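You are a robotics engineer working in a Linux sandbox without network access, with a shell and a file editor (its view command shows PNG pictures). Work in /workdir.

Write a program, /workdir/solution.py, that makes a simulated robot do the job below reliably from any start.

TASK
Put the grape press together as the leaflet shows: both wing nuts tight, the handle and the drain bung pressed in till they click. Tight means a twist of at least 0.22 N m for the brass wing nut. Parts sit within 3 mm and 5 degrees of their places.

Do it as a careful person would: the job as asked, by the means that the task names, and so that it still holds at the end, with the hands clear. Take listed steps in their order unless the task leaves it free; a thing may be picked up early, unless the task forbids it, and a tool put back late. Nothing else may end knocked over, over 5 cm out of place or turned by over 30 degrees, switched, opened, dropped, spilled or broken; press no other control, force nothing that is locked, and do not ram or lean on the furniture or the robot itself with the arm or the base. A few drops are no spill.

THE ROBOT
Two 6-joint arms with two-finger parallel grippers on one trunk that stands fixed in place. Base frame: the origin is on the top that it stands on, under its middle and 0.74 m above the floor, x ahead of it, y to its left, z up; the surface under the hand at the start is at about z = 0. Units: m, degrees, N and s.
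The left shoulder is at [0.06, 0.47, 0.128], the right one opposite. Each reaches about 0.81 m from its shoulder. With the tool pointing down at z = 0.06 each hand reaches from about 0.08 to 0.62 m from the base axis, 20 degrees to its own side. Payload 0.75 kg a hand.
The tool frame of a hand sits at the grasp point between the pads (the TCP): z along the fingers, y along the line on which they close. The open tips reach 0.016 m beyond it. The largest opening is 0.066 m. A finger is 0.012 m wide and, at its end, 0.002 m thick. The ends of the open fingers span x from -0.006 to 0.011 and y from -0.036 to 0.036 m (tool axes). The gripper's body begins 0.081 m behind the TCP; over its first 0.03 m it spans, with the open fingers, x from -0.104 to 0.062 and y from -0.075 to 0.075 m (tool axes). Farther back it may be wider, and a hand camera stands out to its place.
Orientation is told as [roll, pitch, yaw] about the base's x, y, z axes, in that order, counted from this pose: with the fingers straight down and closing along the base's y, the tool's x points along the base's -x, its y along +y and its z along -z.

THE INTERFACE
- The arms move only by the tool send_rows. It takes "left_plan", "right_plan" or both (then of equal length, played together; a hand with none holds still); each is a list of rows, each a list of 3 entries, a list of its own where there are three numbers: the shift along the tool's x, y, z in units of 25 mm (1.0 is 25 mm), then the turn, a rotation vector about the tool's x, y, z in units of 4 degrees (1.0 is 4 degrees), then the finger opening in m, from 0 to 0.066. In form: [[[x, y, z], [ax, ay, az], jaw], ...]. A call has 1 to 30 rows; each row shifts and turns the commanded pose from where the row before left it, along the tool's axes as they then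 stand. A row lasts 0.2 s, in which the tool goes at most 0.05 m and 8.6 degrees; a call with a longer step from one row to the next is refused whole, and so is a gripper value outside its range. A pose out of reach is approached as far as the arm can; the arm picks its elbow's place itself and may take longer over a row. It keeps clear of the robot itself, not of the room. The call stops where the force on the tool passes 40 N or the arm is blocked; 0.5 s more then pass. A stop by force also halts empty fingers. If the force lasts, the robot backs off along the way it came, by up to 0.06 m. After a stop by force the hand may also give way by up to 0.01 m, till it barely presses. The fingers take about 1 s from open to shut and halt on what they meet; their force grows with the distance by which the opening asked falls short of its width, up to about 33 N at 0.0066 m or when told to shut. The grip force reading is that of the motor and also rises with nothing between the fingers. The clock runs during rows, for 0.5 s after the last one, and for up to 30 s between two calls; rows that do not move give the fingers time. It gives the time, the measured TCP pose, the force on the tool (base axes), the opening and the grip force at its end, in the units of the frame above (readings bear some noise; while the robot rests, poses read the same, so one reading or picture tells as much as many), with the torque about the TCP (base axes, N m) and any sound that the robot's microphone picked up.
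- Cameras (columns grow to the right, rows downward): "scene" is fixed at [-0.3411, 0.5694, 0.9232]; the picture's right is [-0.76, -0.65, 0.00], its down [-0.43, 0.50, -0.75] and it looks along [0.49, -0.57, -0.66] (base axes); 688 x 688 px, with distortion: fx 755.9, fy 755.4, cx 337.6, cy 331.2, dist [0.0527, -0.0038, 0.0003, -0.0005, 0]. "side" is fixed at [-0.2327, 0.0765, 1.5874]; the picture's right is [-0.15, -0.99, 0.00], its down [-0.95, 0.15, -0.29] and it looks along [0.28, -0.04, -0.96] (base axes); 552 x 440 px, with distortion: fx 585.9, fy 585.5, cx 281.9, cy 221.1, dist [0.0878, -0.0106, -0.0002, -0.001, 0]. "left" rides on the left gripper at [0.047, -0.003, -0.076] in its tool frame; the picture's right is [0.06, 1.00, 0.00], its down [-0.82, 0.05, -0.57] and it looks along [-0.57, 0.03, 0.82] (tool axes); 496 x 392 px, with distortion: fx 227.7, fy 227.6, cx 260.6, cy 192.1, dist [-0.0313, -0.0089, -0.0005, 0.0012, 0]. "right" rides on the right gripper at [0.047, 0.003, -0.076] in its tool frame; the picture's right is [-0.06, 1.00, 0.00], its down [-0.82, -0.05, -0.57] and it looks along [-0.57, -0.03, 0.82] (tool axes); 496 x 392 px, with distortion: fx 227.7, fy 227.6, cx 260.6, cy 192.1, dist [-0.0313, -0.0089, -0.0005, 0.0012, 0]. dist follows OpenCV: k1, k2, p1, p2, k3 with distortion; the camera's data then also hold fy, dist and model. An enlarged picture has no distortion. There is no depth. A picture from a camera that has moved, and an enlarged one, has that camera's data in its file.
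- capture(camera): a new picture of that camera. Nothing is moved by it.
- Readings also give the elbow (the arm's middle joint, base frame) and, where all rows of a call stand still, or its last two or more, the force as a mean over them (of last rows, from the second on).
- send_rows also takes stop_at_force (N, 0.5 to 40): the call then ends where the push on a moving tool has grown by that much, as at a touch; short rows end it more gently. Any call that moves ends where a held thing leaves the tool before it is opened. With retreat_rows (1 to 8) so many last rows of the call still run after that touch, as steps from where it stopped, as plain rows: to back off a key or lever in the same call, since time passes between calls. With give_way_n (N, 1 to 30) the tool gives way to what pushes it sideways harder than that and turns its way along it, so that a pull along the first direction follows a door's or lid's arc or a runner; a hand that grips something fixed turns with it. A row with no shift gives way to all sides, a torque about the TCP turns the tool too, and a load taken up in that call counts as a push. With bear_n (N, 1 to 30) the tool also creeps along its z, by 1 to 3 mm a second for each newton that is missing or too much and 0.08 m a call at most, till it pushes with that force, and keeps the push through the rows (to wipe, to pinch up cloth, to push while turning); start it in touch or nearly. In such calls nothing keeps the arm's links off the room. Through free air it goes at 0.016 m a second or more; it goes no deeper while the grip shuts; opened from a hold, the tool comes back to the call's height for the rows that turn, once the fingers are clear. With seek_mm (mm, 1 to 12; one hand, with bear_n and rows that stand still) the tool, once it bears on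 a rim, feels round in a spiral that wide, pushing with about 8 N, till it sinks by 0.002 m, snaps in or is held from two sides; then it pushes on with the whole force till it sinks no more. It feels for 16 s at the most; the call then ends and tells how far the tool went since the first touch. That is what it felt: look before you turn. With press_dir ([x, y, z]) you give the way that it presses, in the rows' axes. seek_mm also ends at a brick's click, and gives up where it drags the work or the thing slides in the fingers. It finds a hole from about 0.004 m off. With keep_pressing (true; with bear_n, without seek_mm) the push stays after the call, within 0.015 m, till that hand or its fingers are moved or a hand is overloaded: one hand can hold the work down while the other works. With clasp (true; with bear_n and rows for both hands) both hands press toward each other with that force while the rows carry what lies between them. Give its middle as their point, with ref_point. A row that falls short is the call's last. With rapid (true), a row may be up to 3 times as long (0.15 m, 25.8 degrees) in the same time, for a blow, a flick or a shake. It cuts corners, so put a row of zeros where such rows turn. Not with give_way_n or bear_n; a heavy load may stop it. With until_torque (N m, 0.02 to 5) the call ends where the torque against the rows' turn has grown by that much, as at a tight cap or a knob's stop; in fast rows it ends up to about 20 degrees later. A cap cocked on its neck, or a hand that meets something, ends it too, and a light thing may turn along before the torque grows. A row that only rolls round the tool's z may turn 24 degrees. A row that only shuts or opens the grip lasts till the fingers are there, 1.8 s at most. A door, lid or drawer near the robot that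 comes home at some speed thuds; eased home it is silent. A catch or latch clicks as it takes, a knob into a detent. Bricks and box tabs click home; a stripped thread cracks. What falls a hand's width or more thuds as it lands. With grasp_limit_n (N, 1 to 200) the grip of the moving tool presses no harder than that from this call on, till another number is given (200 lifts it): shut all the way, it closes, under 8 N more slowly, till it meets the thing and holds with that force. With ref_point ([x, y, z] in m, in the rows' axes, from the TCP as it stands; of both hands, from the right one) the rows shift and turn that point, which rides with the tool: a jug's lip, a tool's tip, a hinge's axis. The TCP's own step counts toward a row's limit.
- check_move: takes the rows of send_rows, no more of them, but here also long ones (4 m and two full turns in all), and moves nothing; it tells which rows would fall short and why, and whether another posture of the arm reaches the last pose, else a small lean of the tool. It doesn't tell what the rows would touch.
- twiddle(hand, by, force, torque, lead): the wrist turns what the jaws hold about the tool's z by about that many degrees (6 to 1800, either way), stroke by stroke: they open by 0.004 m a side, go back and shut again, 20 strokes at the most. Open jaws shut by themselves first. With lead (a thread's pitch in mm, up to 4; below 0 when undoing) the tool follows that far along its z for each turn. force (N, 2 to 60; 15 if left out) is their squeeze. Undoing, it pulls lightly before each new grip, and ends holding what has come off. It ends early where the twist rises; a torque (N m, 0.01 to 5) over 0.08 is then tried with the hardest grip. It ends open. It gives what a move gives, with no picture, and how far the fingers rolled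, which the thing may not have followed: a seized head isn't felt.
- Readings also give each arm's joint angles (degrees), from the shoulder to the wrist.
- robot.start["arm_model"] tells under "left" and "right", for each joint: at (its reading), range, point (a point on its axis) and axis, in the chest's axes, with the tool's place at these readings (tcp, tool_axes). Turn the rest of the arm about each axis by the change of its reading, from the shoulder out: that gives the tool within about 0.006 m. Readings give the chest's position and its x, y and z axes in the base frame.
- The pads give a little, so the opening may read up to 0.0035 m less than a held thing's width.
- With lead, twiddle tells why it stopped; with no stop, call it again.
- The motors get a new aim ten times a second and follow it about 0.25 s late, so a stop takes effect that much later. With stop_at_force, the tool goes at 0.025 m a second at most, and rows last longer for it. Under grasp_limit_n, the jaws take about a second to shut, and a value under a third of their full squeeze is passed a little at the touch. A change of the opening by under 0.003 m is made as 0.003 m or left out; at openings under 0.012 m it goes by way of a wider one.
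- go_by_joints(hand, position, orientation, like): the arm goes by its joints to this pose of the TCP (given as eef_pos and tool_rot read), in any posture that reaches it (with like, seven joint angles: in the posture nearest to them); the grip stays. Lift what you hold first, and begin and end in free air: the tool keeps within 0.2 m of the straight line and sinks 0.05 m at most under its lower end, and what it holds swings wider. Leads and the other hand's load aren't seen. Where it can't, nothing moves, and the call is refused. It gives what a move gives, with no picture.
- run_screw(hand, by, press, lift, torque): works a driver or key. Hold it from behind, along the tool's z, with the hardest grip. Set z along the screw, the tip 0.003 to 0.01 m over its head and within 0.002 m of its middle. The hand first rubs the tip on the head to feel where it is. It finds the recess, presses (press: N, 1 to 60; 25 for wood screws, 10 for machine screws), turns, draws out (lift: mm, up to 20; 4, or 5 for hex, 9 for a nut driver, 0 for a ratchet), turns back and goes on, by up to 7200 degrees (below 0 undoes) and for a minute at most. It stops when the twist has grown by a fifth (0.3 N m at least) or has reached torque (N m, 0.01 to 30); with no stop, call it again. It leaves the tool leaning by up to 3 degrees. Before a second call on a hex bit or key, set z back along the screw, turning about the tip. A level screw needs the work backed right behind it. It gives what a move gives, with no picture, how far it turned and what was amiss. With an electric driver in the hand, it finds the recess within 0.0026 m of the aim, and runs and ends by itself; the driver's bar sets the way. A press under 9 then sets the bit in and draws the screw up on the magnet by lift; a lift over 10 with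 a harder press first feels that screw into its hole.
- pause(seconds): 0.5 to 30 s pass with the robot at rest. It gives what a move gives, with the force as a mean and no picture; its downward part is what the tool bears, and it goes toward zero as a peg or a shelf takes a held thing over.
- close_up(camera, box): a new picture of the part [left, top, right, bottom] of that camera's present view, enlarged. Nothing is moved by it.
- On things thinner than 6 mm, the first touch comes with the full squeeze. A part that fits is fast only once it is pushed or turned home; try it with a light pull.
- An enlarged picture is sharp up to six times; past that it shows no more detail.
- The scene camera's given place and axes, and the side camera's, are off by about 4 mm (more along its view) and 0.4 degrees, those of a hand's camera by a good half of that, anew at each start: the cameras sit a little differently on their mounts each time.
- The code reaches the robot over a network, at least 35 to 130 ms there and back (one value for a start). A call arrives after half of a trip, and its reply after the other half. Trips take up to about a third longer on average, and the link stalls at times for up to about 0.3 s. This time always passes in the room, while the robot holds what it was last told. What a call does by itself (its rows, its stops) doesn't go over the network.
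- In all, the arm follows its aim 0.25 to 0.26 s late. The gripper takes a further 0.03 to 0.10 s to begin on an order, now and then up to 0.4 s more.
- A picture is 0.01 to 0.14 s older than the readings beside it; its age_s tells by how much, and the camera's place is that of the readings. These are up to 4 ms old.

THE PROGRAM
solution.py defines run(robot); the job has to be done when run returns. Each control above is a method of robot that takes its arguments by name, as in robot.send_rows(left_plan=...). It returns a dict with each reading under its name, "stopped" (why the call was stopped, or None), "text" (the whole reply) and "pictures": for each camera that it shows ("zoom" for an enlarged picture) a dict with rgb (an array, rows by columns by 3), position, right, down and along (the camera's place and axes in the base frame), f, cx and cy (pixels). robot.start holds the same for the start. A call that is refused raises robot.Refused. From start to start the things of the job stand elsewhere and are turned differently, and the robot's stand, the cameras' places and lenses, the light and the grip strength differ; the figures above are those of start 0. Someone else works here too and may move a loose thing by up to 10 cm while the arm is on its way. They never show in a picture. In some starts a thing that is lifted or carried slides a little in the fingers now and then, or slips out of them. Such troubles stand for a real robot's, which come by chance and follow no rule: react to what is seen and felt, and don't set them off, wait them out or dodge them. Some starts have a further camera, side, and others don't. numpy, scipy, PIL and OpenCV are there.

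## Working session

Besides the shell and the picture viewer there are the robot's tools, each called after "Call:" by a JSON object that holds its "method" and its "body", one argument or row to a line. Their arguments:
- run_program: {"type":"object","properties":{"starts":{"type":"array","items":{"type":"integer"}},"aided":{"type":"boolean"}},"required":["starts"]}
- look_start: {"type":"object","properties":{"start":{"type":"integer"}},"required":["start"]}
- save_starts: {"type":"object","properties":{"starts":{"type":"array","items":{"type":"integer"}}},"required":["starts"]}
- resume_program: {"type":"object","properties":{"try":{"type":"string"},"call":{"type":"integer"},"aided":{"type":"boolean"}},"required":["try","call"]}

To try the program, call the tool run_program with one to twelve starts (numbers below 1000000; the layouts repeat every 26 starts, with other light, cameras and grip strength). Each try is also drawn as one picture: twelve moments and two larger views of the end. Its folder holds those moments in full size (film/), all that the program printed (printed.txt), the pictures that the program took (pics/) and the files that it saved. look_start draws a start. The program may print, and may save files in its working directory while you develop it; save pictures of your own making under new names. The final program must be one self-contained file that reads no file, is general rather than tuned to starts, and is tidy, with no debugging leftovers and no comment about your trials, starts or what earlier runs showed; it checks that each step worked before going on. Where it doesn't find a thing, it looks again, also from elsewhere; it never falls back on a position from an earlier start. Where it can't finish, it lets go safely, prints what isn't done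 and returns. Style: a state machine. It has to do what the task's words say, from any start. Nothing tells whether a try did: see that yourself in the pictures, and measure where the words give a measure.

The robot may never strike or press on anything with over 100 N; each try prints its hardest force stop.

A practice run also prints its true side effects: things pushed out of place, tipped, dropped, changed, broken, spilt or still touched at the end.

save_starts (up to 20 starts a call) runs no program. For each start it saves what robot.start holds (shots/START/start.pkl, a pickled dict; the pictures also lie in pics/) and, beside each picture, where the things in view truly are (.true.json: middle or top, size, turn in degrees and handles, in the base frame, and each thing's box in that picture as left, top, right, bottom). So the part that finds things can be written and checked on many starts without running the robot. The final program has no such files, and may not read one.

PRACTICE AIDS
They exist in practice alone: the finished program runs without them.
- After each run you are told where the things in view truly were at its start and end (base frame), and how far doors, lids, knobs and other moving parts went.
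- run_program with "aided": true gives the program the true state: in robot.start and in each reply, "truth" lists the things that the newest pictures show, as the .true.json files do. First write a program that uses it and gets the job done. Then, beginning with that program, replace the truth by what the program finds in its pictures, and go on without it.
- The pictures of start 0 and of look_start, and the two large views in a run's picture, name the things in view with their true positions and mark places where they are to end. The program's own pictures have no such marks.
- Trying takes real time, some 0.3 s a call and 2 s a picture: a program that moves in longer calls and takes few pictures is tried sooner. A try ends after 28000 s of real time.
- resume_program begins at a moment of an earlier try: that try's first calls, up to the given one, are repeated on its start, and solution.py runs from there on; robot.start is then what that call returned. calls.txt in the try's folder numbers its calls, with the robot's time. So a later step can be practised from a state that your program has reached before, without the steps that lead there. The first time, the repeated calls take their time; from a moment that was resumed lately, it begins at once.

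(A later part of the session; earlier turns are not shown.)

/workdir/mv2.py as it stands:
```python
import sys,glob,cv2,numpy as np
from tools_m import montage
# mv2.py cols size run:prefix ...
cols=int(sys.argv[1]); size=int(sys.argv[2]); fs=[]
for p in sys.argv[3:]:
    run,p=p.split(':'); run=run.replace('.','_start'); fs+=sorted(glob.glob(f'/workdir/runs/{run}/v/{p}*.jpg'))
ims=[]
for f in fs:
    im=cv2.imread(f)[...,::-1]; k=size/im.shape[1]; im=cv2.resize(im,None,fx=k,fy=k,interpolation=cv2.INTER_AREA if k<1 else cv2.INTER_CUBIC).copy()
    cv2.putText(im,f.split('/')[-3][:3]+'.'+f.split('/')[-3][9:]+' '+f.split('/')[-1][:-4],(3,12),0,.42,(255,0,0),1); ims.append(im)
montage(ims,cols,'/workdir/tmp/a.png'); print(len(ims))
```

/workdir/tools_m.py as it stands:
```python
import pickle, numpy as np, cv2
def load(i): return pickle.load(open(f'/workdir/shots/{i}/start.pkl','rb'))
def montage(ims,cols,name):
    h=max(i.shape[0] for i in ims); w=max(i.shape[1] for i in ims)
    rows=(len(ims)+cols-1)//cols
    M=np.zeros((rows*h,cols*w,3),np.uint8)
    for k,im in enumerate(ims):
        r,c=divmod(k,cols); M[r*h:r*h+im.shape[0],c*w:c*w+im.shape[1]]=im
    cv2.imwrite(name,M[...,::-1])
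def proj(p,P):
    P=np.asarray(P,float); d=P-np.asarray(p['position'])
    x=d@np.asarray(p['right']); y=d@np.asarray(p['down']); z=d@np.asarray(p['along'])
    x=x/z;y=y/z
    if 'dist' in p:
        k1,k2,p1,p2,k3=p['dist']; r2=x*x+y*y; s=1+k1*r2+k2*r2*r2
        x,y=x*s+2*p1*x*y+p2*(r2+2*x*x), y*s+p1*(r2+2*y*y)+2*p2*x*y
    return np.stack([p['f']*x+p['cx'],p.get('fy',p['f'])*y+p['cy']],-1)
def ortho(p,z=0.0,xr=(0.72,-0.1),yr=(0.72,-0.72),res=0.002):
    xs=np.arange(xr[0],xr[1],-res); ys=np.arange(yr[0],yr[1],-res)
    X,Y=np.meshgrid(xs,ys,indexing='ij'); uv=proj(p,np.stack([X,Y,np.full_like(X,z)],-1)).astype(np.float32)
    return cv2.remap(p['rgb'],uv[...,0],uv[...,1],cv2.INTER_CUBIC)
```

```bash
cd /workdir && for s in 78 82 84 87 90 91 102 103; do echo "== $s"; ./lg 048_start$s 150 | awk '/== top hoop/{p=1} /== beam/{p=0} p' | grep -E "==|seated|gate|sway|over|down|press|push" | cut -d' ' -f3- | cut -c1-70 | tr '\n' ';' | sed -e 's/\[ [^]]*\] *//g'; echo; done
```

```text
== 78
== top hoop right grip 3 1.67 ;over [-0.7 -0.2 10.5|-0.0 0.2 0.1];gate [0.3 -0.3 -4.2|-0.2 -0.1 -0.2];seated [-1.8 0.2 1.0|-0.1 -0.8 0.0] high 1.95 False;== follower right grip 2 0.20 ;over [0.7 -0.0 103.5|0.0 -0.0 0.1];gate [-0.8 -0.8 -4.4|-0.2 0.2 -0.1];down [2.0 -0.4 0.7|-0.0 -0.2 0.1];seated [1.7 -1.1 -0.4|0.4 -0.2 0.0] high 0.01 False;== relay beam left grip 2 0.15 [0.37 0.39 0.  ] [0.2 0.  0. ];down 3.44;
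== 82
== top hoop right grip 3 1.75 ;over [-0.3 -0.2 11.4|-0.1 0.2 0.1];gate [0.3 -0.1 -3.7|0.0 0.0 0.0];seated [0.6 -0.5 0.9|1.3 -0.2 0.0] high 2.53 False;== follower right grip 3 1.20 ;over [0.2 1.2 103.9|0.1 -0.1 -0.1];gate [1.0 0.5 -2.4|0.3 -0.2 -0.1];down [-0.2 2.1 0.9|0.4 -0.1 0.2];seated [0.3 2.0 -0.3|1.0 -0.2 0.0] high 0.60 False;
== 84
== top hoop right grip 3 1.63 ;over [-0.9 -0.7 11.1|-0.2 0.3 0.2];gate [-0.7 0.3 -4.1|-0.1 0.0 -0.1];sway [-0.8 -0.2 -6.9|-0.7 0.4 0.1];seated [0.5 -1.2 1.6|0.9 1.6 0.0] high 3.83 False;press right 8 1.90 ;push 3.45 [0.4 1.3 4.8|0.7 -0.4 0.2] w 0.00;seated [0.3 -0.8 -0.3|-0.2 -1.2 0.0] high 1.21 False;== follower right grip 2 0.29 ;over [-0.6 -0.2 103.2|-0.1 0.1 -0.0];gate [0.0 0.2 -2.9|0.1 -0.1 -0.2];down [-0.1 2.2 0.1|0.3 -0.3 -0.0];seated [-0.1 2.3 0.2|0.4 -0.4 0.0] high 0.73 False;== relay beam left grip 9 0.53 [0.21 0.24 0.  ] ;snap recover left [0.21 0.23 0.14] w 22.20;== relay beam left grip 4 1.68 [0.21 0.24 0.01] ;down 4.29;
== 87
== top hoop right grip 2 3.57 [0.29 0.1  0.12];over [1.0 0.7 14.0|0.3 -0.1 -0.3];gate [0.9 0.2 -2.8|0.2 -0.2 -0.1];seated [-0.5 -0.8 -0.7|-0.1 0.0 0.0] high -0.55 False;== relay follower right grip 2 0.19 [0.29 0.1  0.03];snap recover left w 53.80;== relay follower right grip 1 0.25 [0.29 0.1  0.03];over [0.1 -0.1 104.2|0.0 0.0 0.2];gate [-0.8 0.1 -3.1|-0.1 0.0 -0.2];down [0.9 -1.1 -1.2|-0.4 -0.3 0.2];seated [-0.7 -0.2 -1.0|-1.1 -0.0 0.0] high -0.03 False;
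== 90
== top hoop right grip 0 1.67 ;over [0.1 0.1 10.7|-0.0 -0.0 -0.0];gate [-0.7 -0.8 -3.6|-0.0 0.2 0.0];seated [0.6 0.8 -1.1|0.5 0.4 -0.0] high -0.31 False;== follower right grip 2 0.16 ;over [-0.3 -0.7 104.2|-0.1 -0.0 0.0];gate [-0.5 -0.3 -5.3|-0.1 0.2 -0.0];down [-0.4 0.8 0.3|0.4 -0.2 -0.1];seated [-0.3 1.3 0.1|0.4 -0.5 0.0] high 0.74 False;
== 91
== top hoop right grip 0 1.74 ;down 2.70;== top hoop right grip 1 1.77 ;over [-1.3 -0.1 9.8|-0.3 0.1 0.2];gate [1.6 -0.3 -2.3|-0.0 0.0 -0.1];seated [-0.4 1.1 -2.3|0.1 0.2 -0.0] high -2.04 False;== follower right grip 2 0.18 ;over [1.6 1.1 106.9|0.3 -0.2 0.0];gate [0.9 0.9 -2.6|0.3 -0.0 -0.1];down [2.6 1.4 -1.0|0.4 -0.2 0.1];seated [2.3 1.9 -1.3|0.5 -0.3 0.0] high -0.76 False;
== 102
== top hoop right grip 0 1.74 ;snap recover right w 8.10;== top hoop right grip 3 1.76 ;over [1.5 1.6 13.7|0.4 -0.2 0.1];gate [0.1 -0.1 -5.0|-0.0 0.0 0.0];sway [-1.1 -2.9 -10.1|-1.2 0.6 0.0];seated [-0.5 -2.3 1.4|1.0 -0.9 0.0] high 2.95 False;press left 14 1.88 [-68.21  27.97  66.77  14.07  79.73 110.62];SETBACK press top hoop out of reach ['move', 'go', 'travel'];snap recover left [0.17 0.45 0.49] w 8.10;press right 14 1.88 ;push 3.79 [0.4 0.2 3.2|0.2 -0.2 0.2] w 0.00;seated [-1.1 -3.4 -0.4|-0.1 -0.1 -0.0] high -0.26 False;== follower right grip 2 0.22 ;over [0.7 -0.6 104.2|0.0 -0.1 0.0];gate [0.7 0.6 -5.9|0.1 -0.0 -0.1];down [0.8 0.1 0.5|0.1 -0.2 -0.1];seated [1.2 0.2 -0.2|0.4 -0.7 -0.0] high 0.48 False;== relay beam left grip 6 4.16 ;down 4.33;
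== 103
== top hoop right grip 3 1.75 [0.3  0.   0.12];over [0.2 0.2 12.4|0.2 -0.3 0.1];gate [-0.1 -0.3 -2.7|0.2 -0.1 -0.0];sway [-1.8 -1.6 -9.4|-1.2 0.5 -0.2];seated [-1.4 -1.3 1.5|1.0 -0.9 0.0] high 3.08 False;press left 14 1.88 [-65.6   17.98  82.56  14.2   73.6  111.24];push 4.01 [1.6 -0.3 4.0|-0.2 -0.5 0.3] w 0.00;seated [-0.4 -3.0 -0.7|0.4 0.1 0.0] high -0.15 False;== follower right grip 3 1.26 [0.3  0.   0.03];over [-0.3 -0.1 104.0|0.0 0.0 0.0];gate [0.2 0.4 -3.2|0.1 -0.0 -0.1];down [0.3 2.3 0.5|0.3 -0.1 0.1];seated [0.8 2.6 -0.4|0.9 -0.3 -0.0] high 0.42 False;
```

```bash
cd /workdir && for s in 78 82 84 87 90 91 102 103; do echo "== $s"; ./lg 048_start$s 130 | grep -E "SETBACK|!!" | grep -v "no way to fit\|no place for" | cut -d' ' -f1,3- | awk '{k=$0; sub(/^[0-9]+ /,"",k); if(k!=last) print; last=k}' | head -24; done
```

```text
== 78
596 !! send_rows stopped in row 9 (right hand): F 49 N ; cmd=meas [] [88.1, 51.2] 
602 SETBACK screw left wing nut the fingers missed the wings []
627 !! send_rows stopped in row 12 (right hand): the torque grew by the amount asked; cmd=meas [] [88.1, 51.2] 
789 SETBACK insert right wing nut the right wing nut does not go in []
847 !! send_rows stopped in row 3 (right hand): the force on the tool changed by as much as was asked; the commanded pose now
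850 !! send_rows None ['heard: thud, thud'] [88.1, 32.8] 
850 SETBACK stop right wing nut out of reach ['let_go', 'line']
915 !! send_rows None ['heard: snap'] [87.5, 72.3] 
964 !! send_rows None ['heard: snap'] [87.5, 106.2] 
== 82
599 !! send_rows stopped in row 3 (left hand): the torque grew by the amount asked; cmd=meas [] [73.7, 88.1] 
717 !! send_rows stopped in row 3 (right hand): the torque grew by the amount asked; cmd=meas [] [87.8, 73.5] 
728 SETBACK take handle the handle is not where it was ['grasp', 'refit']
850 !! send_rows None ['heard: snap'] [76.7, 87.5] 
== 84
423 SETBACK take beam the fingers missed the beam ['grasp']
572 !! send_rows stopped in row 5 (right hand): the torque grew by the amount asked; cmd=meas [] [89.2, 64.2] 
682 !! send_rows stopped in row 4 (right hand): the torque grew by the amount asked; cmd=meas [] [89.2, 104.1] 
749 !! send_rows None ['heard: snap'] [89.5, 80.4] 
797 !! send_rows None ['heard: snap'] [89.5, 115.8] 
== 87
481 SETBACK take follower the follower is not where it was ['grasp', 'refit']
685 !! send_rows stopped in row 5 (left hand): the torque grew by the amount asked; cmd=meas [] [96.5, 87.0] 
865 !! send_rows stopped in row 7 (left hand): the torque grew by the amount asked; cmd=meas [] [51.8, 87.3] 
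922 !! send_rows None ['heard: snap'] [68.3, 87.3] 
997 !! send_rows None ['heard: snap'] [105.1, 86.8] 
== 90
223 SETBACK take stave 7 the hand does not get to the stave ['grasp']
647 !! send_rows stopped in row 6 (right hand): the torque grew by the amount asked; cmd=meas [] [87.8, 50.0] 
711 SETBACK insert right wing nut out of reach ['posture_for']
761 !! send_rows stopped in row 3 (right hand): the force on the tool changed by as much as was asked; the commanded pose now
764 !! send_rows None ['heard: thud, thud'] [87.8, 53.6] 
764 SETBACK stop right wing nut out of reach ['let_go', 'line']
792 SETBACK take handle the hand does not get to the handle ['grasp']
829 !! send_rows None ['heard: snap'] [87.6, 65.0] 
911 !! send_rows None ['heard: snap'] [87.6, 104.1] 
917 SETBACK stop bung out of reach ['go', 'travel', 'follow']
== 91
404 SETBACK insert top hoop the top hoop has slipped ['has_slid', 'see_hold']
612 !! send_rows stopped in row 3 (left hand): the torque grew by the amount asked; cmd=meas [] [58.2, 88.0] 
622 SETBACK take right wing nut the wing nut lies another way ['grasp']
836 SETBACK insert right wing nut the right wing nut does not go in []
883 !! send_rows stopped in row 1 (right hand): the force on the tool changed by as much as was asked; the commanded pose now
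886 !! send_rows None ['heard: thud, thud'] [87.3, 34.1] 
886 SETBACK stop right wing nut out of reach ['let_go', 'line']
953 !! send_rows None ['heard: snap'] [87.8, 74.8] 
1000 !! send_rows None ['heard: snap'] [87.8, 91.4] 
== 102
406 !! send_rows stopped in row 9 (right hand): the held thing left the tool; cmd=meas ['heard: thud'] [88.6, 71.5] 
407 SETBACK insert top hoop stopped in row 9 (right hand): the held thing left the tool; ['travel', 'follow', 'track']
458 SETBACK press top hoop out of reach ['move', 'go', 'travel']
664 !! send_rows stopped in row 5 (left hand): the torque grew by the amount asked; cmd=meas [] [58.7, 88.1] 
673 SETBACK take right wing nut the wing nut lies another way ['grasp']
798 !! send_rows stopped in row 3 (right hand): the torque grew by the amount asked; cmd=meas [] [88.1, 86.0] 
862 !! send_rows None ['heard: snap'] [87.8, 68.9] 
909 !! send_rows None ['heard: snap'] [87.8, 92.3] 
== 103
592 !! send_rows stopped in row 3 (left hand): the torque grew by the amount asked; cmd=meas [] [74.6, 88.1] 
700 !! send_rows stopped in row 8 (right hand): the torque grew by the amount asked; cmd=meas [] [87.0, 72.7] 
793 !! send_rows None ['heard: snap'] [77.2, 88.0] 
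```

```bash
cd /workdir && grep -h "out of reach, approached" runs/048_start*/log.txt | cut -c1-330; ./sb 048_start90 5 1 150; ./lg 048_start90 150 | grep -B6 -A3 "does not get to the handle"; ./sb 048_start84 5 1 150;  ./lg 048_start78 170 | grep -B8 -A8 "missed the wings"
```

```text
457 826 ?? send_rows ['left hand out of reach, approached as far as the arm can: row 9 (row 9: joint 5 at its end (1 is at the shoulder); short by 0.005 m and 3.0 degrees)']
916 1679 ?? send_rows ['right hand out of reach, approached as far as the arm can: row 18 (row 18: joint 5 at its end (1 is at the shoulder); short by 0.016 m and 6.0 degrees)']
216 433 seated [-0.3 -0.3 0.8|0.3 0.5 0.2] high 0.85 False
216 433 share [('l', 5, (3.2)), ('r', 0, (0.5)), ('r', 2, (0.4)), ('l', 4, (3.1)), ('l', 4, (3.8)), ('r', 2, (0.9))]
216 433 == stave 7 left grip 5 3.19 [0.18 0.15 0.01] [ 0.26 -0.14  0.01]
219 442 refit stave [0.5 0.5 -0.7|-0.3 -0.4 0.1] 0.68 435
220 444 at [0.9 -0.9 0.4|0.1 0.1 0.2] q [-87.77  -4.75 121.98  36.73  60.16 -94.61]
223 448 SETBACK take stave 7 the hand does not get to the stave ['grasp']
777 1406 hold handle [-1.5 0.6 2.4|-0.9 -4.2 0.7] 0.70 345 w 14.60
779 1411 down 3.14
782 1415 share [('r', 0, np.float64(0.6))]
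782 1415 == handle right grip 1 0.64 [0.13 0.   0.  ] [ 0.3  -0.1   0.19]
787 1431 refit handle [2.4 -0.4 -0.8|1.1 -0.2 -4.5] 0.52 409
789 1435 at [-0.6 -0.5 -0.6|-0.1 0.1 0.3] q [81.05 30.69 85.7   0.05 62.63 40.3 ]
792 1439 SETBACK take handle the hand does not get to the handle ['grasp']
796 1442 snap recover right [ 0.13 -0.    0.06] w 48.00
796 1442 share [('r', 0, np.float64(1.2))]
796 1442 == handle right grip 2 1.19 [ 0.13 -0.   -0.  ] [ 0.3  -0.1   0.19]
414 762 share [('l', 0, 99)]
414 762 == relay beam left grip 9 0.53 [0.21 0.24 0.  ] [ 0.19 -0.03  0.  ]
418 773 refit beam [1.4 -3.1 8.9|0.2 -0.1 -0.1] 0.55 606
420 777 at [1.0 0.1 1.2|-0.1 -0.2 0.4] q [ -63.81    1.35  115.3     9.79   81.24 -154.56]
423 781 shut [0.3 0.6 -0.0|0.1 -0.0 0.1] 14.30 32.30
423 781 SETBACK take beam the fingers missed the beam ['grasp']
583 1064 nut [2.1 -0.5 2.5|0.9 0.1 -0.0]
586 1071 rolled 179 twist 0.10 [ -5.4 -11.5 -10.5] w 37.60 q3 50.57
589 1075 refit wing nut [-0.2 0.0 -0.6|1.8 0.3 0.1] 0.71 685
589 1075 nut [2.0 -0.5 1.9|0.9 0.1 -0.0]
594 1085 rolled 179 twist 0.09 [ 8.3 14.5  1.6] w 37.60 q3 50.63
596 1089 !! send_rows stopped in row 9 (right hand): F 49 N ; cmd=meas [] [88.1, 51.2] 
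598 1090 refit wing nut [-0.0 0.6 -0.6|1.6 0.5 -1.3] 0.71 282
598 1090 nut [1.9 0.0 1.4|0.7 0.4 -0.0]
602 1096 SETBACK screw left wing nut the fingers missed the wings []
606 1102 snap recover right [ 0.3  -0.01  0.24] w 26.00
608 1106 refit wing nut [-0.2 -1.0 1.8|0.3 -0.4 1.9] 0.31 681 0.31 0.33 0.67 0.67 0.44 0.39 0.36 0.31 0.32
608 1106 nut [1.7 -0.7 2.4|0.6 0.7 -0.0]
612 1122 rolled 180 twist 0.08 [ 0.1 -4.3  0.2] w 39.60 q3 50.16
615 1126 refit wing nut [-0.2 0.0 -0.9|1.4 1.3 0.2] 0.72 665
615 1126 nut [1.5 -0.7 1.6|0.8 0.6 0.0]
620 1136 rolled 179 twist 0.10 [-4.7 -9.3 -5.2] w 38.00 q3 51.21
623 1140 refit wing nut [-0.1 0.0 -0.8|1.5 1.3 0.4] 0.68 653
```

```bash
cd /workdir && sed -n '219,225p;788,794p' runs/048_start90/calls.txt | cut -c1-600; ls runs/048_start90/v | grep -E "^02(1|2)|^07(8|9)"
```

```text
219 442.0 s close_up
220 444.2 s send_rows
221 445.6 s send_rows
222 446.9 s send_rows
223 448.3 s send_rows
224 449.6 s send_rows
225 451.9 s send_rows
788 1432.7 s send_rows
789 1435.0 s send_rows
790 1436.5 s send_rows
791 1437.8 s send_rows
792 1439.2 s send_rows
793 1439.9 s send_rows
794 1442.1 s send_rows
0216_refit_stave.jpg
0216_refit_stave.npz
0219_refit_stave.jpg
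0219_refit_stave.npz
0227_snap_recover0.jpg
0227_snap_recover1.jpg
0229_refit_stave.jpg
0229_refit_stave.npz
0787_refit_handle.jpg
0787_refit_handle.npz
0796_snap_recover0.jpg
0796_snap_recover1.jpg
0799_refit_handle.jpg
0799_refit_handle.npz
```

```bash
cd /workdir && ./py mv2.py 3 420 048.90:0219_refit 048.90:0227_snap_recover0 048.90:0229_refit 048.90:0787_refit 048.90:0796_snap_recover0 048.90:0799_refit; ./lg 048_start90 150 | grep -A5 "does not get to the"
```

```text
6
223 448 SETBACK take stave 7 the hand does not get to the stave ['grasp']
227 452 snap recover left [0.15 0.15 0.16] w 34.00
227 452 share [('l', 5, np.float64(3.2)), ('r', 0, np.float64(0.5)), ('r', 2, np.float64(0.4)), ('l', 4, np.float64(3.6)), ('l', 4, np.float64(3.7)), 
227 452 == stave 7 left grip 5 3.20 [0.19 0.19 0.01] [ 0.26 -0.14  0.01]
229 455 refit stave [0.1 0.7 -0.8|-0.2 -0.1 0.1] 0.65 447
230 457 at [-0.3 -0.2 1.0|-0.1 -0.2 0.3] q [-85.53 -13.13 130.6   36.89  58.73 -92.97]
--
792 1439 SETBACK take handle the hand does not get to the handle ['grasp']
796 1442 snap recover right [ 0.13 -0.    0.06] w 48.00
796 1442 share [('r', 0, np.float64(1.2))]
796 1442 == handle right grip 2 1.19 [ 0.13 -0.   -0.  ] [ 0.3  -0.1   0.19]
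799 1446 refit handle [-0.1 0.2 1.0|0.3 0.4 0.2] 0.53 415
800 1448 at [-0.5 0.9 0.8|0.0 0.0 0.2] q [83.88 26.22 93.63 -8.12 51.75 47.71]
```

View /workdir/tmp/a.png

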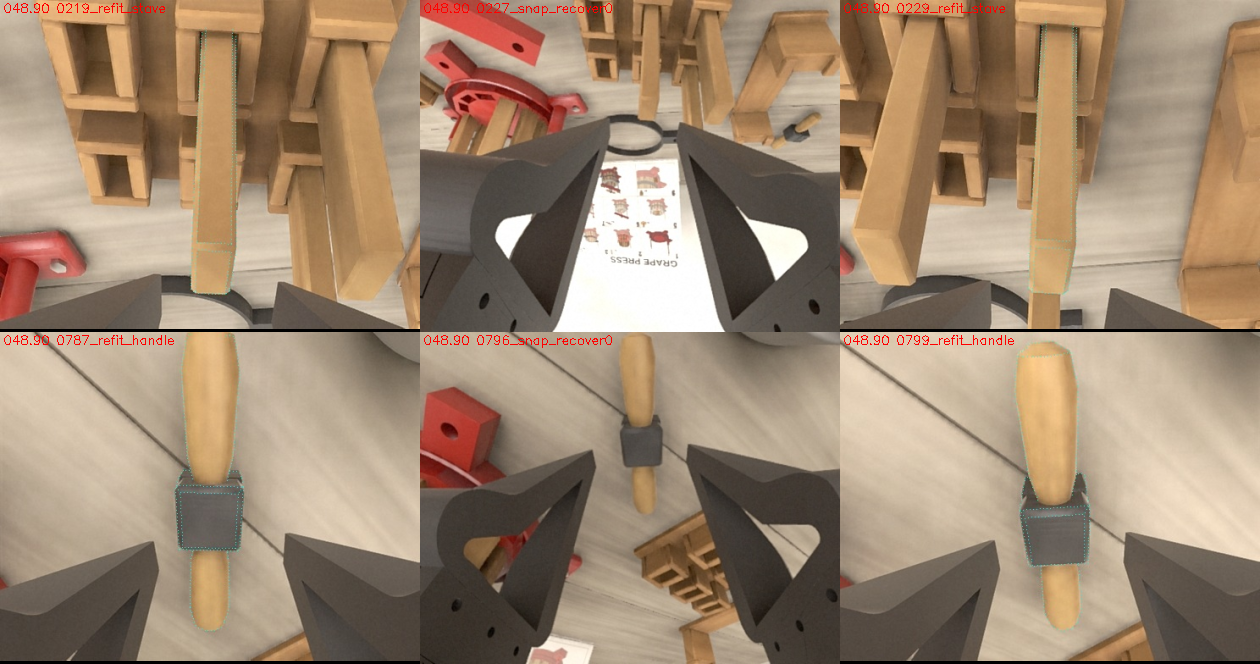

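```bash
cd /workdir && cat > tmp/h2.py <<'E'
from dev import *
st=pickle.load(open('/workdir/shots/0/start.pkl','rb'))
print(st['arm_model']['left']['range'])
E
./py tmp/h2.py; cat src/f_space.py; ./lg 048_start90 150 | tail -8
```

```text
[[-175.0, 175.0], [-104.0, 70.0], [0.0, 0.0], [2.0, 178.0], [-175.0, 175.0], [-105.0, 126.0], [-175.0, 175.0]]

# ---------------------------------------------------------------- clearance and paths

def gaps(balls, solids, far=0.03, floor=0.0):
    """For each set of balls (x, y, z, radius), its least distance from the solids and the bench top."""
    balls = np.asarray(balls)
    least = np.minimum((balls[..., 2] - balls[..., 3]).min(1) - floor, far)
    if not solids:
        return least
    low = balls[..., 2] - balls[..., 3] < max(s.high[2] for s in solids) + far
    owner, balls = np.nonzero(low)[0], balls[low]
    if not len(balls):
        return least
    centres, radii = balls[:, :3], balls[:, 3]
    lows, highs = centres - radii[:, None] - far, centres + radii[:, None] + far
    all_low, all_high = lows.min(0), highs.max(0)
    for solid in solids:
        if np.all(solid.low < all_high) and np.all(solid.high > all_low):
            near = np.flatnonzero(np.all((lows < solid.high) & (highs > solid.low), axis=1))
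            if len(near):
                np.minimum.at(least, owner[near], solid.distance(centres[near]) - radii[near])
    return least


def finger_balls():
    sections = np.array(FINGER_SECTIONS, float)[::-1]
    balls = []
    for z in np.r_[np.arange(16, -25, -3.0), np.arange(-27, -82, -6.0)]:
        x0, x1, y0, y1 = (np.interp(z, sections[:, 0], sections[:, k]) for k in range(1, 5))
        xs = np.linspace(x0, x1, 2 + int((x1 - x0) / 11))
        balls += [(x, y, z, (16 - z) / 40) for x in xs for y in (y0, y1)]
        balls += [(x, (y0 + y1) / 2, z, (16 - z) / 40) for x in (x0, x1) if y1 - y0 > 10]
    return np.array(balls) * MM


FINGER_BALLS = finger_balls()
BODY_BALLS = np.array([(x, y, -92, 14) for x in (-7, 10) for y in np.linspace(-65, 65, 9)]
                      + [(-82, y, z, 25) for y in (-6, 6) for z in (-112, -122)]
                      + [(-50, 0, -126, 18), (48, 0, -87, 16), (30, 0, -95, 14), (0, -25, -112, 20), (0, 25, -112, 20)]
                      + [(0, 0, z, 36) for z in (-128, -152, -176, -200)]) * MM


def hand_balls(width):
    finger = FINGER_BALLS + (0, width / 2, 0, 0)
    return np.vstack([finger, finger * (1, -1, 1, 1), BODY_BALLS])


OPEN_HAND = hand_balls(OPEN)


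def balls_at(T, balls):
    return np.column_stack([place(T, balls[:, :3]), balls[:, 3]])


def arm_balls(arm, q, balls):
    """The balls that ride with the tool, and those of the forearm."""
    T, points, _ = arm.chain(q)
    forearm = np.column_stack([np.linspace(points[2], points[3], 9)[:-1], np.full(8, 0.036)])
    return np.vstack([balls_at(T, balls), forearm])


def path_gaps(arm, path, balls, solids, far=0.03):
    return gaps([arm_balls(arm, q, balls) for q in path], solids, far)


def arched(arm, start, goal, height):
    """The joint line between two postures, with the wrist lifted by a height between its ends."""
    reach = norm(arm.forward(start)[:3, 3] - arm.forward(goal)[:3, 3]) + 2 * height
    count = max(3, math.ceil(max(reach / 0.018, np.abs(goal - start).max() / (5 * DEG))))
    path = []
    for s in np.linspace(0, 1, count + 1):
        lift = height * min(1.0, 6 * s * (1 - s)) if height else 0.0
        eased = s if not height else s * s * (3 - 2 * s)
        q = start + eased * (goal - start)
        if lift:
            d = arm.chain(q)[1][3] - arm.shoulder + UP * lift
            length = min(norm(d), max(0.54 - 0.13 * arm.mass, norm(d - UP * lift)))
            upper, kink = norm(UPPER_ARM), math.atan2(UPPER_ARM[0], UPPER_ARM[2])
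            bend = math.acos((length ** 2 - upper ** 2 - FOREARM ** 2) / (2 * upper * FOREARM))
            lean = (math.acos(min(1.0, d[2] / length)) - kink
                    - math.atan2(FOREARM * math.sin(bend), upper + FOREARM * math.cos(bend)))
            pitch = q[4] + (q[1] + q[2] - lean - bend - kink) * math.cos(q[3])
            pitch = np.clip(pitch, JOINT_MIN[4] + arm.offsets[4], JOINT_MAX[4] + arm.offsets[4])
            q = np.array([q[0], lean, bend + kink, q[3], pitch, q[5]])
        path.append(q)
    return path


def keeps_clear(arm, path, balls, solids, margin):
    """Whether a path keeps a margin from the solids; near its ends, as much as they allow."""
    found = path_gaps(arm, path, balls, solids, margin)
    tips = np.array([arm.forward(q)[:3, 3] for q in path])
    way = np.r_[0, np.cumsum(np.maximum(np.linalg.norm(np.diff(tips, axis=0), axis=1),
                                        0.1 * np.abs(np.diff(path, axis=0)).max(1)))]
    near_ends = np.minimum(found[0] + 0.15 * np.maximum(way - 0.03, 0), found[-1] + 0.15 * np.maximum(way[-1] - way - 0.03, 0))
    return bool(np.all(found >= np.minimum(margin, 0.8 * near_ends - 0.0005)))


def ways_out(arm, q, balls, solids):
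    """Straight strokes that lead from a posture into freer air, the most promising first."""
    T, here = arm.forward(q), path_gaps(arm, [q], balls, solids)[0]
    shifts = [UP * z for z in (0.05, 0.09, 0.12)]
    shifts += [d * r + UP * z for d in around(24) for r, z in ((0.045, 0.005), (0.09, 0.02))]
    found = []
    for shift in shifts:
        path = arm.straight(q, shifted(T, shift), 0.006)
        if path is not None and arm.strain(path[-1], arm.mass) < max(3.0, arm.strain(q, arm.mass)):
            room = path_gaps(arm, path, balls, solids)
            if room.min() > min(0.75 * here - 0.0005, 0.008):
                found.append((room[-1] + room.min() - 0.05 * norm(shift[:2]) - 0.004 * arm.strain(path[-1], arm.mass), path))
    return [path for _, path in sorted(found, key=lambda pair: -pair[0])]


LEVERS = np.array([0.45, 0.45, 0.35, 0.2, 0.25, 0.1])     # how far each joint moves the hand, in m per radian


def winding_path(arm, start, goal, balls, solids, margin=0.01):
    """A joint path between two trees of clear postures that grow from its ends, or None."""
    ends, random = np.array([start, goal]), np.random.default_rng(0)
    room = path_gaps(arm, ends, balls, solids, margin)
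    most_strain = max(2.5, *(arm.strain(q, arm.mass) for q in ends)) + (6 if start[4] * goal[4] < 0 else 0.5)

    def clear_stretch(a, b):
        path = np.linspace(a, b, 2 + int(norm((b - a) * LEVERS) / 0.008))
        way = np.linalg.norm((path[:, None] - ends) * LEVERS, axis=2)
        least = np.minimum(margin, (0.8 * room - 0.0005 + 0.1 * np.maximum(way - 0.03, 0)).min(1))
        good = (path_gaps(arm, path, balls, solids, margin) >= least) & [arm.strain(q, arm.mass) < most_strain for q in path]
        return path[:max(1, np.argmin(np.r_[good, False]))]

    def grow(tree, target, longest):
        """Extends a tree, which is a list of branches from its root, toward a posture."""
        branch = min(tree, key=lambda branch: norm((branch[-1] - target) * LEVERS))
        step = (target - branch[-1]) * min(1.0, longest / max(1e-9, norm((target - branch[-1]) * LEVERS)))
        stretch = clear_stretch(branch[-1], branch[-1] + step)
        if len(stretch) > 1:
            branch = branch + list(stretch[1:])
            tree.append(branch)
        return branch
    trees = [[start]], [[goal]]
    for index in range(1200):
        own, other = trees[index % 2], trees[1 - index % 2]
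        target = own[random.integers(len(own))][-1] + random.normal(size=6) * random.uniform(0.01, 0.07) / LEVERS
        first = grow(own, target, 0.12)
        second = grow(other, first[-1], 9.0)
        if np.allclose(first[-1], second[-1]):
            path = (first + second[-2::-1])[::1 - 2 * (index % 2)]
            for _ in range(80):
                i, j = np.sort(random.integers(len(path), size=2))
                stretch = clear_stretch(path[i], path[j])
                if j > i + 1 and np.allclose(stretch[-1], path[j]):
                    path[i:j + 1] = stretch
            return path
    return None


def free_path(arm, start, goal, balls, solids, margin=0.02):
    """A joint path that keeps clear of the solids, or None."""
    def bridge(out, into):
        for height in (0, 0.03, 0.06, 0.1, 0.15, 0.2):
            middle = arched(arm, out[-1], into[-1], height)
            if keeps_clear(arm, middle, balls, solids, margin):
                return out[:-1] + middle + into[-2::-1]
        return None
    path = bridge([start], [goal])
    if path is None:
        outs, intos = ([[q]] + ways_out(arm, q, balls, solids)[:4] for q in (start, goal))
        pairs = sorted(itertools.product(range(len(outs)), range(len(intos))), key=sum)[1:]
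        path = next(filter(None, (bridge(outs[i], intos[j]) for i, j in pairs)), None)
    return path


def any_path(*task):
    return free_path(*task) or winding_path(*task)
911 1668 !! send_rows None ['heard: snap'] [87.6, 104.1] 
911 1668 21 [ 0.13 -1.85 -7.65] [-0.6 -0.6 27. ]
914 1672 refit bung [0.1 0.0 -7.2|2.2 -0.7 0.4] 0.74 365
914 1672 seated [0.3 0.6 -0.0|1.1 -1.3 -0.0] high 0.25 True
916 1679 ?? send_rows ['right hand out of reach, approached as far as the arm can: row 18 (row 18: joint 5 at its end (1 is at the shoulder); short by
917 1680 SETBACK stop bung out of reach ['go', 'travel', 'follow']
920 1681 snap recover right [ 0.17 -0.44  0.5 ] w 66.00
922 1685 END 20 cpu 231.15
```

```bash
cd /workdir && ./lg 048_start91 130 | awk '/== top hoop/{p=1} /== follower/{p=0} p' | awk 'NR<8 || !/ hold /' | head -40;  ls runs/048_start91/v | grep -E "^04[0-3]" | grep jpg | tr '\n' ' '
```

```text
390 704 == top hoop right grip 0 1.74 [ 0.41 -0.26 -0.  ] [ 0.29 -0.05  0.12]
394 715 refit top hoop [-1.2 -5.8 -1.2|0.2 -0.3 0.2] 0.57 646
396 719 at [-1.3 1.2 1.0|-0.0 -0.0 0.2] q [ 26.66  26.77  91.37   0.11  61.51 116.15]
400 724 shut [-0.1 0.4 0.6|0.2 0.1 -0.1] 14.30 33.40
404 734 hold top hoop [-0.4 -0.8 -5.2|3.9 -3.7 0.4] 0.35 540 w 14.30
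404 734 hold top hoop [0.6 0.2 -1.8|0.8 -0.1 -0.3] 0.34 583 w 14.30
404 734 hold top hoop [-0.4 -0.8 -5.2|3.8 -3.7 1.3] 0.35 529 w 14.30
404 734 SETBACK insert top hoop the top hoop has slipped ['has_slid', 'see_hold']
407 738 snap held right [ 0.23 -0.06  0.21] w 14.30
410 741 SETBACK insert top hoop the top hoop has slipped ['has_slid', 'see_hold']
413 745 snap held right [ 0.24 -0.06  0.23] w 14.30
416 750 SETBACK insert top hoop the top hoop has slipped ['has_slid', 'see_hold']
419 754 snap held right [ 0.24 -0.05  0.25] w 14.30
420 759 aside 0.00 [ 0.43 -0.33  0.  ]
426 778 down 2.70
429 782 share [('r', 0, np.float64(1.8))]
429 782 == top hoop right grip 1 1.77 [ 0.43 -0.33  0.  ] [ 0.29 -0.05  0.12]
431 784 refit top hoop [-0.7 0.5 -0.9|0.1 -0.2 1.2] 0.49 700 0.49
432 786 at [0.2 -0.2 0.7|0.2 0.0 -0.2] q [ 22.67  29.48  87.48 -11.71  67.93 117.76]
433 787 shut [0.1 -0.3 0.9|0.1 0.0 -0.2] 14.30 32.60
439 802 base [-0.9 1.0 0.2|0.2 0.3 -0.1] 0.39 230
442 806 over [-1.3 -0.1 9.8|-0.3 0.1 0.2]
443 808 gate [1.6 -0.3 -2.3|-0.0 0.0 -0.1]
445 810 more [0.1 0.3 -6.6|0.2 -0.1 0.0]
449 814 refit top hoop [-0.4 1.1 -2.3|0.2 0.2 0.3] 0.36 654 0.36 0.36 0.24
449 814 seated [-0.4 1.1 -2.3|0.1 0.2 -0.0] high -2.04 False
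449 814 share [('r', 0, np.float64(0.2))]
0404_hold_top_hoop.jpg 0407_snap_held0.jpg 0407_snap_held1.jpg 0410_hold_top_hoop.jpg 0413_snap_held0.jpg 0413_snap_held1.jpg 0416_hold_top_hoop.jpg 0419_snap_held0.jpg 0419_snap_held1.jpg 0421_hold_top_hoop.jpg 0424_hold_top_hoop.jpg 0431_refit_top_hoop.jpg 0437_hold_top_hoop.jpg 0439_base.jpg 
```

```bash
cd /workdir && ./py mv2.py 3 440 048.91:0404_hold 048.91:0416_hold 048.91:0437_hold 048.91:0439_base 048.91:0449_refit 048.91:0431_refit; grep -n "GLOSS" src/*.py
```

```text
6
src/d_vision.py:176:GLOSS = np.full(7, 0.1)      # what an edge counts for where its colour is off, as in a highlight
src/d_vision.py:177:GLOSS[[BLACK, BRASS]] = 0.7, 0.5
src/d_vision.py:195:    least = GLOSS[outline.material][:, None]
```

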